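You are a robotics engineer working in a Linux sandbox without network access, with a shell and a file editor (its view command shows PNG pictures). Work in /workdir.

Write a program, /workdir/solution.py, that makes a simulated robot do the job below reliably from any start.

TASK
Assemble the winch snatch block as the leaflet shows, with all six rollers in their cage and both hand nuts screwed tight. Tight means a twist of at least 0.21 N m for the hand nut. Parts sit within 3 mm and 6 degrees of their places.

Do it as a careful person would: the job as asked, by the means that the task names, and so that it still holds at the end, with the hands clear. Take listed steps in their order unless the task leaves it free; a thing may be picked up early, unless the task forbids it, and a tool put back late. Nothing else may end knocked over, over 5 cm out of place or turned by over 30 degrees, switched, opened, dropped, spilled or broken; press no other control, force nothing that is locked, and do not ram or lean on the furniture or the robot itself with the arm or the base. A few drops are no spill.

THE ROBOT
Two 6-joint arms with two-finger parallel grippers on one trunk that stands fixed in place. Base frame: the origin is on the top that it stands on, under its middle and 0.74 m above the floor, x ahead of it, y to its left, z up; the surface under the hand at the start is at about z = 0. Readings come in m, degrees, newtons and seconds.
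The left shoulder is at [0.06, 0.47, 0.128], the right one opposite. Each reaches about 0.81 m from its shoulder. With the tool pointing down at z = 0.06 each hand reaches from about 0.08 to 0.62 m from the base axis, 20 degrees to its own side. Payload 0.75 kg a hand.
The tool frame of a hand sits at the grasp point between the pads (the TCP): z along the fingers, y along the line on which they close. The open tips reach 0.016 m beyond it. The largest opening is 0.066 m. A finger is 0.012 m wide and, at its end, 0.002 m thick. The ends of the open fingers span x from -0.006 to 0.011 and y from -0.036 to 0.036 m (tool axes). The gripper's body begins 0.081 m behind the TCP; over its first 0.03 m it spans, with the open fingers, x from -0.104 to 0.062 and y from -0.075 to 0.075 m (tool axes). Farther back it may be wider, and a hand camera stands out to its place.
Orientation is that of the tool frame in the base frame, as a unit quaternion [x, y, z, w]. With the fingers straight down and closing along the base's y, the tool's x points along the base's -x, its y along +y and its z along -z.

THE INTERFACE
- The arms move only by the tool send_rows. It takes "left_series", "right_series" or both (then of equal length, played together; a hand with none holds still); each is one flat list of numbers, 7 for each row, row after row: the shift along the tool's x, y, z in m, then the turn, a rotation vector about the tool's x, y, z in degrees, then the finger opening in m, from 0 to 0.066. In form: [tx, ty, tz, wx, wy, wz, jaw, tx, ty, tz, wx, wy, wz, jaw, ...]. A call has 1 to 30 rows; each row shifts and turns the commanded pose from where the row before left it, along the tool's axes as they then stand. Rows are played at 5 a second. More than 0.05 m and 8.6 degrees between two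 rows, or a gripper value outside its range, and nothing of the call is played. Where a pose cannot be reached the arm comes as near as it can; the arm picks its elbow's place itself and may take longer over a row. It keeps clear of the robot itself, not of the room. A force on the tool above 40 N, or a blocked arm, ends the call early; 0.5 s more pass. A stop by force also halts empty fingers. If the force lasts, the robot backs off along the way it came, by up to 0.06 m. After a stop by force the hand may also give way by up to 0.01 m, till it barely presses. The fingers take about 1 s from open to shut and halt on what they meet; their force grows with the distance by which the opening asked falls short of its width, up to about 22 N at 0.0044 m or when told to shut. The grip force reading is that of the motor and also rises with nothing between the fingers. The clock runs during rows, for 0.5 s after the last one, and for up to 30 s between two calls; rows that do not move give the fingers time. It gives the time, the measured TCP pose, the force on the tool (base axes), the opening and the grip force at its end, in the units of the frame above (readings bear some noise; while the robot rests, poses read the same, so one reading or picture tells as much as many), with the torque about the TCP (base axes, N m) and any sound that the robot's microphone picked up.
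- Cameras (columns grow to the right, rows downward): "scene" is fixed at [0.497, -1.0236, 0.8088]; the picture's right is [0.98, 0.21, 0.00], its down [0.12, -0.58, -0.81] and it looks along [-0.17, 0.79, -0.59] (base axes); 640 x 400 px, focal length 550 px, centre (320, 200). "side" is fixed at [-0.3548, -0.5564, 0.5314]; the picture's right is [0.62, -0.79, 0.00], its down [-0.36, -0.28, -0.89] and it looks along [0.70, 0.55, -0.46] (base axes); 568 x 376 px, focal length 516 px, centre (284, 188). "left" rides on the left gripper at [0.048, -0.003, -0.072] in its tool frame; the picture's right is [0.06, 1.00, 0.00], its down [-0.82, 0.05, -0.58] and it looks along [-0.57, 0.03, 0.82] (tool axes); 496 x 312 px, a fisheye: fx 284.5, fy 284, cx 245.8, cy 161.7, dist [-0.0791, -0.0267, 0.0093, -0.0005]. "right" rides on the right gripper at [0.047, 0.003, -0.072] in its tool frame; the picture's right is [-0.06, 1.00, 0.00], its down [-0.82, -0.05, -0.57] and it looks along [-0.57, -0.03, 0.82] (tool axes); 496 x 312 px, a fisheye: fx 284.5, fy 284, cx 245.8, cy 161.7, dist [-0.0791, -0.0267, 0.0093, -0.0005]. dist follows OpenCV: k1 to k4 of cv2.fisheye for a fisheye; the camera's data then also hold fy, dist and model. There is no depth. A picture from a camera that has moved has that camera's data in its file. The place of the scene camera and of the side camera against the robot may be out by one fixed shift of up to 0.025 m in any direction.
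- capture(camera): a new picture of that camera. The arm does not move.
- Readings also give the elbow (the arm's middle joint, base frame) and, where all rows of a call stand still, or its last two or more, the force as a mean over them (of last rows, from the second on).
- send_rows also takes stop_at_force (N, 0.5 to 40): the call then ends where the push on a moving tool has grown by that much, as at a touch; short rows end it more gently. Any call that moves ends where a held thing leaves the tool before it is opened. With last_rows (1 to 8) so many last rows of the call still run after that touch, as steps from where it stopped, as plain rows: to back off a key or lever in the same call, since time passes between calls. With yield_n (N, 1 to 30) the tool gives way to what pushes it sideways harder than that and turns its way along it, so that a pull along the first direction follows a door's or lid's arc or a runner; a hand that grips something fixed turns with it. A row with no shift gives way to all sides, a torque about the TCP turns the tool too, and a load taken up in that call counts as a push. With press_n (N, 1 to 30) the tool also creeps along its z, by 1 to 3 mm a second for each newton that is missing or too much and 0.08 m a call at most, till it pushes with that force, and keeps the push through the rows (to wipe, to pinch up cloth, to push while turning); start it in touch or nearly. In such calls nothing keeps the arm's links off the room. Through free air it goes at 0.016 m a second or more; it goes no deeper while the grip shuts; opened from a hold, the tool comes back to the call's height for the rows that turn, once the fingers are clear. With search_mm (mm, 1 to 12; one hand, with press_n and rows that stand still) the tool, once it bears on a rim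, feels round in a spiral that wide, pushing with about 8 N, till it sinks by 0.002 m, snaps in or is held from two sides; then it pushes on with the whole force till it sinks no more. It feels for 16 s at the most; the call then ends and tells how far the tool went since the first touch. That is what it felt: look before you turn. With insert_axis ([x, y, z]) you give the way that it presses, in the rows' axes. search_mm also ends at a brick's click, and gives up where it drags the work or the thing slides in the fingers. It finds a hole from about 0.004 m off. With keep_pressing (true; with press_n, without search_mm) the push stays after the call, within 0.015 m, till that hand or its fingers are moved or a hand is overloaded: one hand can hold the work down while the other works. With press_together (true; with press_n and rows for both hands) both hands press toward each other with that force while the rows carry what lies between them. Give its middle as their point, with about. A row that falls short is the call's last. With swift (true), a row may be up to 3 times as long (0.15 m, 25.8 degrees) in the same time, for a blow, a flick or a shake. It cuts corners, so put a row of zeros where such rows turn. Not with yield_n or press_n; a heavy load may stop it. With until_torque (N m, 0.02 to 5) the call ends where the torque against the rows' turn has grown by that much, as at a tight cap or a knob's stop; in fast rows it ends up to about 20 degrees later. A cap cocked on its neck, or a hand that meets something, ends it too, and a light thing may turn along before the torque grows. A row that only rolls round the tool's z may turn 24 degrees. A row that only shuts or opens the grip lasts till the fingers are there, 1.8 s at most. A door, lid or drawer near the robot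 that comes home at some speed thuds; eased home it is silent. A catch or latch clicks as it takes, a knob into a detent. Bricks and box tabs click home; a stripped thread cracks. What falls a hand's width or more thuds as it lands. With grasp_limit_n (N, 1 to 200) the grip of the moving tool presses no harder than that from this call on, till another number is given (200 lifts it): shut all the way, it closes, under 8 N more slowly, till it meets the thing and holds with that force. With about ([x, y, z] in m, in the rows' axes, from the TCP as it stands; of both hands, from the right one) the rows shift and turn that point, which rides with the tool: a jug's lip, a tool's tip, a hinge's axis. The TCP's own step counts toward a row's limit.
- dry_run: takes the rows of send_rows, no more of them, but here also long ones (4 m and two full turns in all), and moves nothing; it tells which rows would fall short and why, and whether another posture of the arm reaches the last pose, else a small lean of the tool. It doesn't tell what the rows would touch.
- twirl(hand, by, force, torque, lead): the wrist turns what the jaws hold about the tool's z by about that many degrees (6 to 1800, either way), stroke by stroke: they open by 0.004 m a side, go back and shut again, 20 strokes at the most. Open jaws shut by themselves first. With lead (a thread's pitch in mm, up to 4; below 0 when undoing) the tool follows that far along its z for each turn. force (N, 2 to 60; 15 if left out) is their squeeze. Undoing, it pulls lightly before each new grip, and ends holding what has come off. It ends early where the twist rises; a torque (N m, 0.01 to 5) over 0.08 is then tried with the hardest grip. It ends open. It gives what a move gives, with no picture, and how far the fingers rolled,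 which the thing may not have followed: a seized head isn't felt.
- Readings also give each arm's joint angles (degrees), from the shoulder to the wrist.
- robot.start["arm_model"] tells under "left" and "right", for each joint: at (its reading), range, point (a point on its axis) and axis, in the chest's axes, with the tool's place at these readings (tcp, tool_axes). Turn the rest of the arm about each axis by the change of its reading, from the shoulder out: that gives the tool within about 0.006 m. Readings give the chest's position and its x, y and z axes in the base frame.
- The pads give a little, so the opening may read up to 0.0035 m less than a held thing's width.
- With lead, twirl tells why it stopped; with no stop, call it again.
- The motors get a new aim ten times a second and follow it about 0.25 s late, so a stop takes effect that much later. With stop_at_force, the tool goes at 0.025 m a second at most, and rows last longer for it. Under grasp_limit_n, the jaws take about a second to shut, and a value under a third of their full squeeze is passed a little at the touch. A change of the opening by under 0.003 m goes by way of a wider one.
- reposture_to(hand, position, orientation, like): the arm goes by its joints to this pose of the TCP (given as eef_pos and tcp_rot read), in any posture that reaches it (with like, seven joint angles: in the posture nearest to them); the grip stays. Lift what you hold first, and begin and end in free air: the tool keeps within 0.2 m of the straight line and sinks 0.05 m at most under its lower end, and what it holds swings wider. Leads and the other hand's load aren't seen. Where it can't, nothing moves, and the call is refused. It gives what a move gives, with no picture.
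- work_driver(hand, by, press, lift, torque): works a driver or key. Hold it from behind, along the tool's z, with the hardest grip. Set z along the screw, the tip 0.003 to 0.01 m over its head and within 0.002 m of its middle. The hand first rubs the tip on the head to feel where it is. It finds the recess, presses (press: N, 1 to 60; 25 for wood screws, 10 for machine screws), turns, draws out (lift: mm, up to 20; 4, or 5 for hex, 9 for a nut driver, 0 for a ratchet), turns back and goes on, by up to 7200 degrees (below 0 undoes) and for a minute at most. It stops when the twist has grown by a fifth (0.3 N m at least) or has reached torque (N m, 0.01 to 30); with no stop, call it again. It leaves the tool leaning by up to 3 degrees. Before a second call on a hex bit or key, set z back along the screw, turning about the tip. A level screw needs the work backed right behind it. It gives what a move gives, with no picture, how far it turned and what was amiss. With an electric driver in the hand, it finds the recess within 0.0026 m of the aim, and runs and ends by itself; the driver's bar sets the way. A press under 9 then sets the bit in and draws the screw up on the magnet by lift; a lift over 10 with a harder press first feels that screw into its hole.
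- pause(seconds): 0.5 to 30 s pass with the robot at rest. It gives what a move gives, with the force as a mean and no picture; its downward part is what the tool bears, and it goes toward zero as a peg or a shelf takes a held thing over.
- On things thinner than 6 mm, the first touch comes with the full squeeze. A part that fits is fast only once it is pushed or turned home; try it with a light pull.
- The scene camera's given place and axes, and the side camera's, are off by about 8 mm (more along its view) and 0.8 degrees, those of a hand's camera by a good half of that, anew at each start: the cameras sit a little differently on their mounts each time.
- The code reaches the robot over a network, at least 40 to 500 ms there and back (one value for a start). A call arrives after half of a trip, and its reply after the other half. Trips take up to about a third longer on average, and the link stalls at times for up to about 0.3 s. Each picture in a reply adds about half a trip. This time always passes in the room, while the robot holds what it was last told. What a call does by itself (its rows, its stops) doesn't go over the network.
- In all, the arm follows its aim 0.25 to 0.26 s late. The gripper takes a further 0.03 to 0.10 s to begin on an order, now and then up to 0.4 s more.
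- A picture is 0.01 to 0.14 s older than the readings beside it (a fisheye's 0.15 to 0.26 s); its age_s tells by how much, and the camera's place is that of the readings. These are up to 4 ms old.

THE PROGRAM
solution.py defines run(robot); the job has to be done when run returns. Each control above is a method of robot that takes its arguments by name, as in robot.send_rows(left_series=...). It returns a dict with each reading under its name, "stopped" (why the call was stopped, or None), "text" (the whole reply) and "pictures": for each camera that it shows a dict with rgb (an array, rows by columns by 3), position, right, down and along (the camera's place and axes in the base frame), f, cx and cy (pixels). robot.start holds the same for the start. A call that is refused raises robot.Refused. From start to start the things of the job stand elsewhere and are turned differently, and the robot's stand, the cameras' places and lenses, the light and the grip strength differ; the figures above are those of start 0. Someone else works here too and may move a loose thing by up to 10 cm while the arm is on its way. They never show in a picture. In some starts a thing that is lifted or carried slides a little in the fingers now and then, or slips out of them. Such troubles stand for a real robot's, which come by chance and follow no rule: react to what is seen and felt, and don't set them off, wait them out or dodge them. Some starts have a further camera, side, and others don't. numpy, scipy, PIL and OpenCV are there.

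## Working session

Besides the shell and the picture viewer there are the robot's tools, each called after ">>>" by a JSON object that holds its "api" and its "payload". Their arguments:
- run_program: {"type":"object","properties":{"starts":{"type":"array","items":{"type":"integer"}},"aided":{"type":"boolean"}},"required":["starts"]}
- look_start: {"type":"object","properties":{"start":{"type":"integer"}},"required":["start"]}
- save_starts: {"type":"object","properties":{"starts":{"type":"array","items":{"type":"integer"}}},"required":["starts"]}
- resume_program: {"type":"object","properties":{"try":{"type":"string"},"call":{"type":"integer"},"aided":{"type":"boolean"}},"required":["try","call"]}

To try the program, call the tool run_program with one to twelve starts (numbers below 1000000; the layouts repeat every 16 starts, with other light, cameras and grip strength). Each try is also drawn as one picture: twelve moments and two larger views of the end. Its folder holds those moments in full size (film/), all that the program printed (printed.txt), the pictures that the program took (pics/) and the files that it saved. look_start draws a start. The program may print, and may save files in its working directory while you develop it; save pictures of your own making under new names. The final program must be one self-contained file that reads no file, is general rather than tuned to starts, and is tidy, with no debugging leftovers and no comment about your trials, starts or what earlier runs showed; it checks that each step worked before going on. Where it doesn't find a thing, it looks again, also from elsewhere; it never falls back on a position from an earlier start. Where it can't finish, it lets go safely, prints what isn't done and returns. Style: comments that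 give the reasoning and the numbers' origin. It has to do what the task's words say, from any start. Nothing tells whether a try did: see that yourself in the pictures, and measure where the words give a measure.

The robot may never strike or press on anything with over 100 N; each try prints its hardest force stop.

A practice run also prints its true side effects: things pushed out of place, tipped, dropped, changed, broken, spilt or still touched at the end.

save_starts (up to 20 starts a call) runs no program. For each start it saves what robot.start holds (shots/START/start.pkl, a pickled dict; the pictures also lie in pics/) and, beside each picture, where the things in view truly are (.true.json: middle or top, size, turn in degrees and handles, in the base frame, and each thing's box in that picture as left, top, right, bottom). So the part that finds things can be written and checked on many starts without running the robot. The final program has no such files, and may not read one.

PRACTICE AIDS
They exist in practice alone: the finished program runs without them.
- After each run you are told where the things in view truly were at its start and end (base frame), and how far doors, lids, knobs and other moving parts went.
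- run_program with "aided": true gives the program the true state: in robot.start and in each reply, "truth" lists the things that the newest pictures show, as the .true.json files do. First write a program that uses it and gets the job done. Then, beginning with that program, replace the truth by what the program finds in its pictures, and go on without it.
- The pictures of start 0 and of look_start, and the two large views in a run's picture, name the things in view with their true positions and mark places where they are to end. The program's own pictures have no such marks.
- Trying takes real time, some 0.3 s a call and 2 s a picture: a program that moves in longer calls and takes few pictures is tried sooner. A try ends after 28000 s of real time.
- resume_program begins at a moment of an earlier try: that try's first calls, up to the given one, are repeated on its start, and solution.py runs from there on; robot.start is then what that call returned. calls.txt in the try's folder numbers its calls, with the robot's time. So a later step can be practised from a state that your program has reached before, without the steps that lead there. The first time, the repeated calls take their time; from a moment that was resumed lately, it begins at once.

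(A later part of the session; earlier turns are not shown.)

View /workdir/v/a.png

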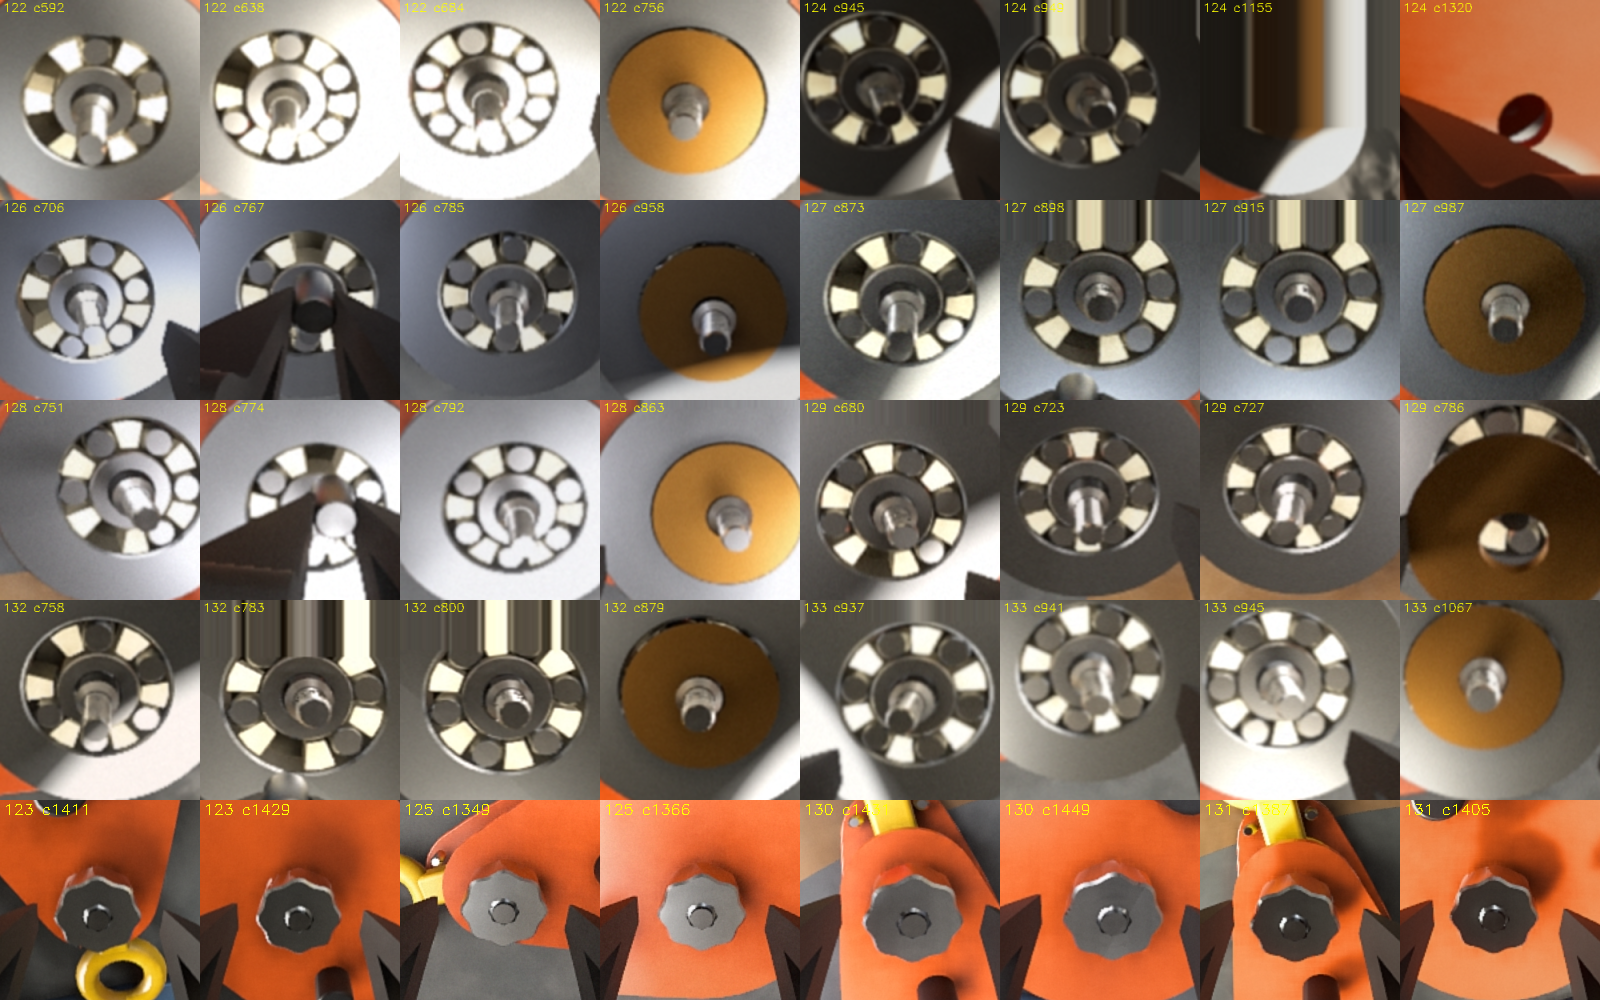

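```bash
cd /workdir && cmp solution.py dev/final_035.txt && echo same && python3 -m py_compile solution.py && echo compiles && wc -l solution.py && grep -nE "open\(|truth|pickle|imwrite|\.save\(|imread" solution.py | head
```

```text
same
compiles
2158 solution.py
394:# What parts an arm's readings from the truth, with the spread that each term may have.
```

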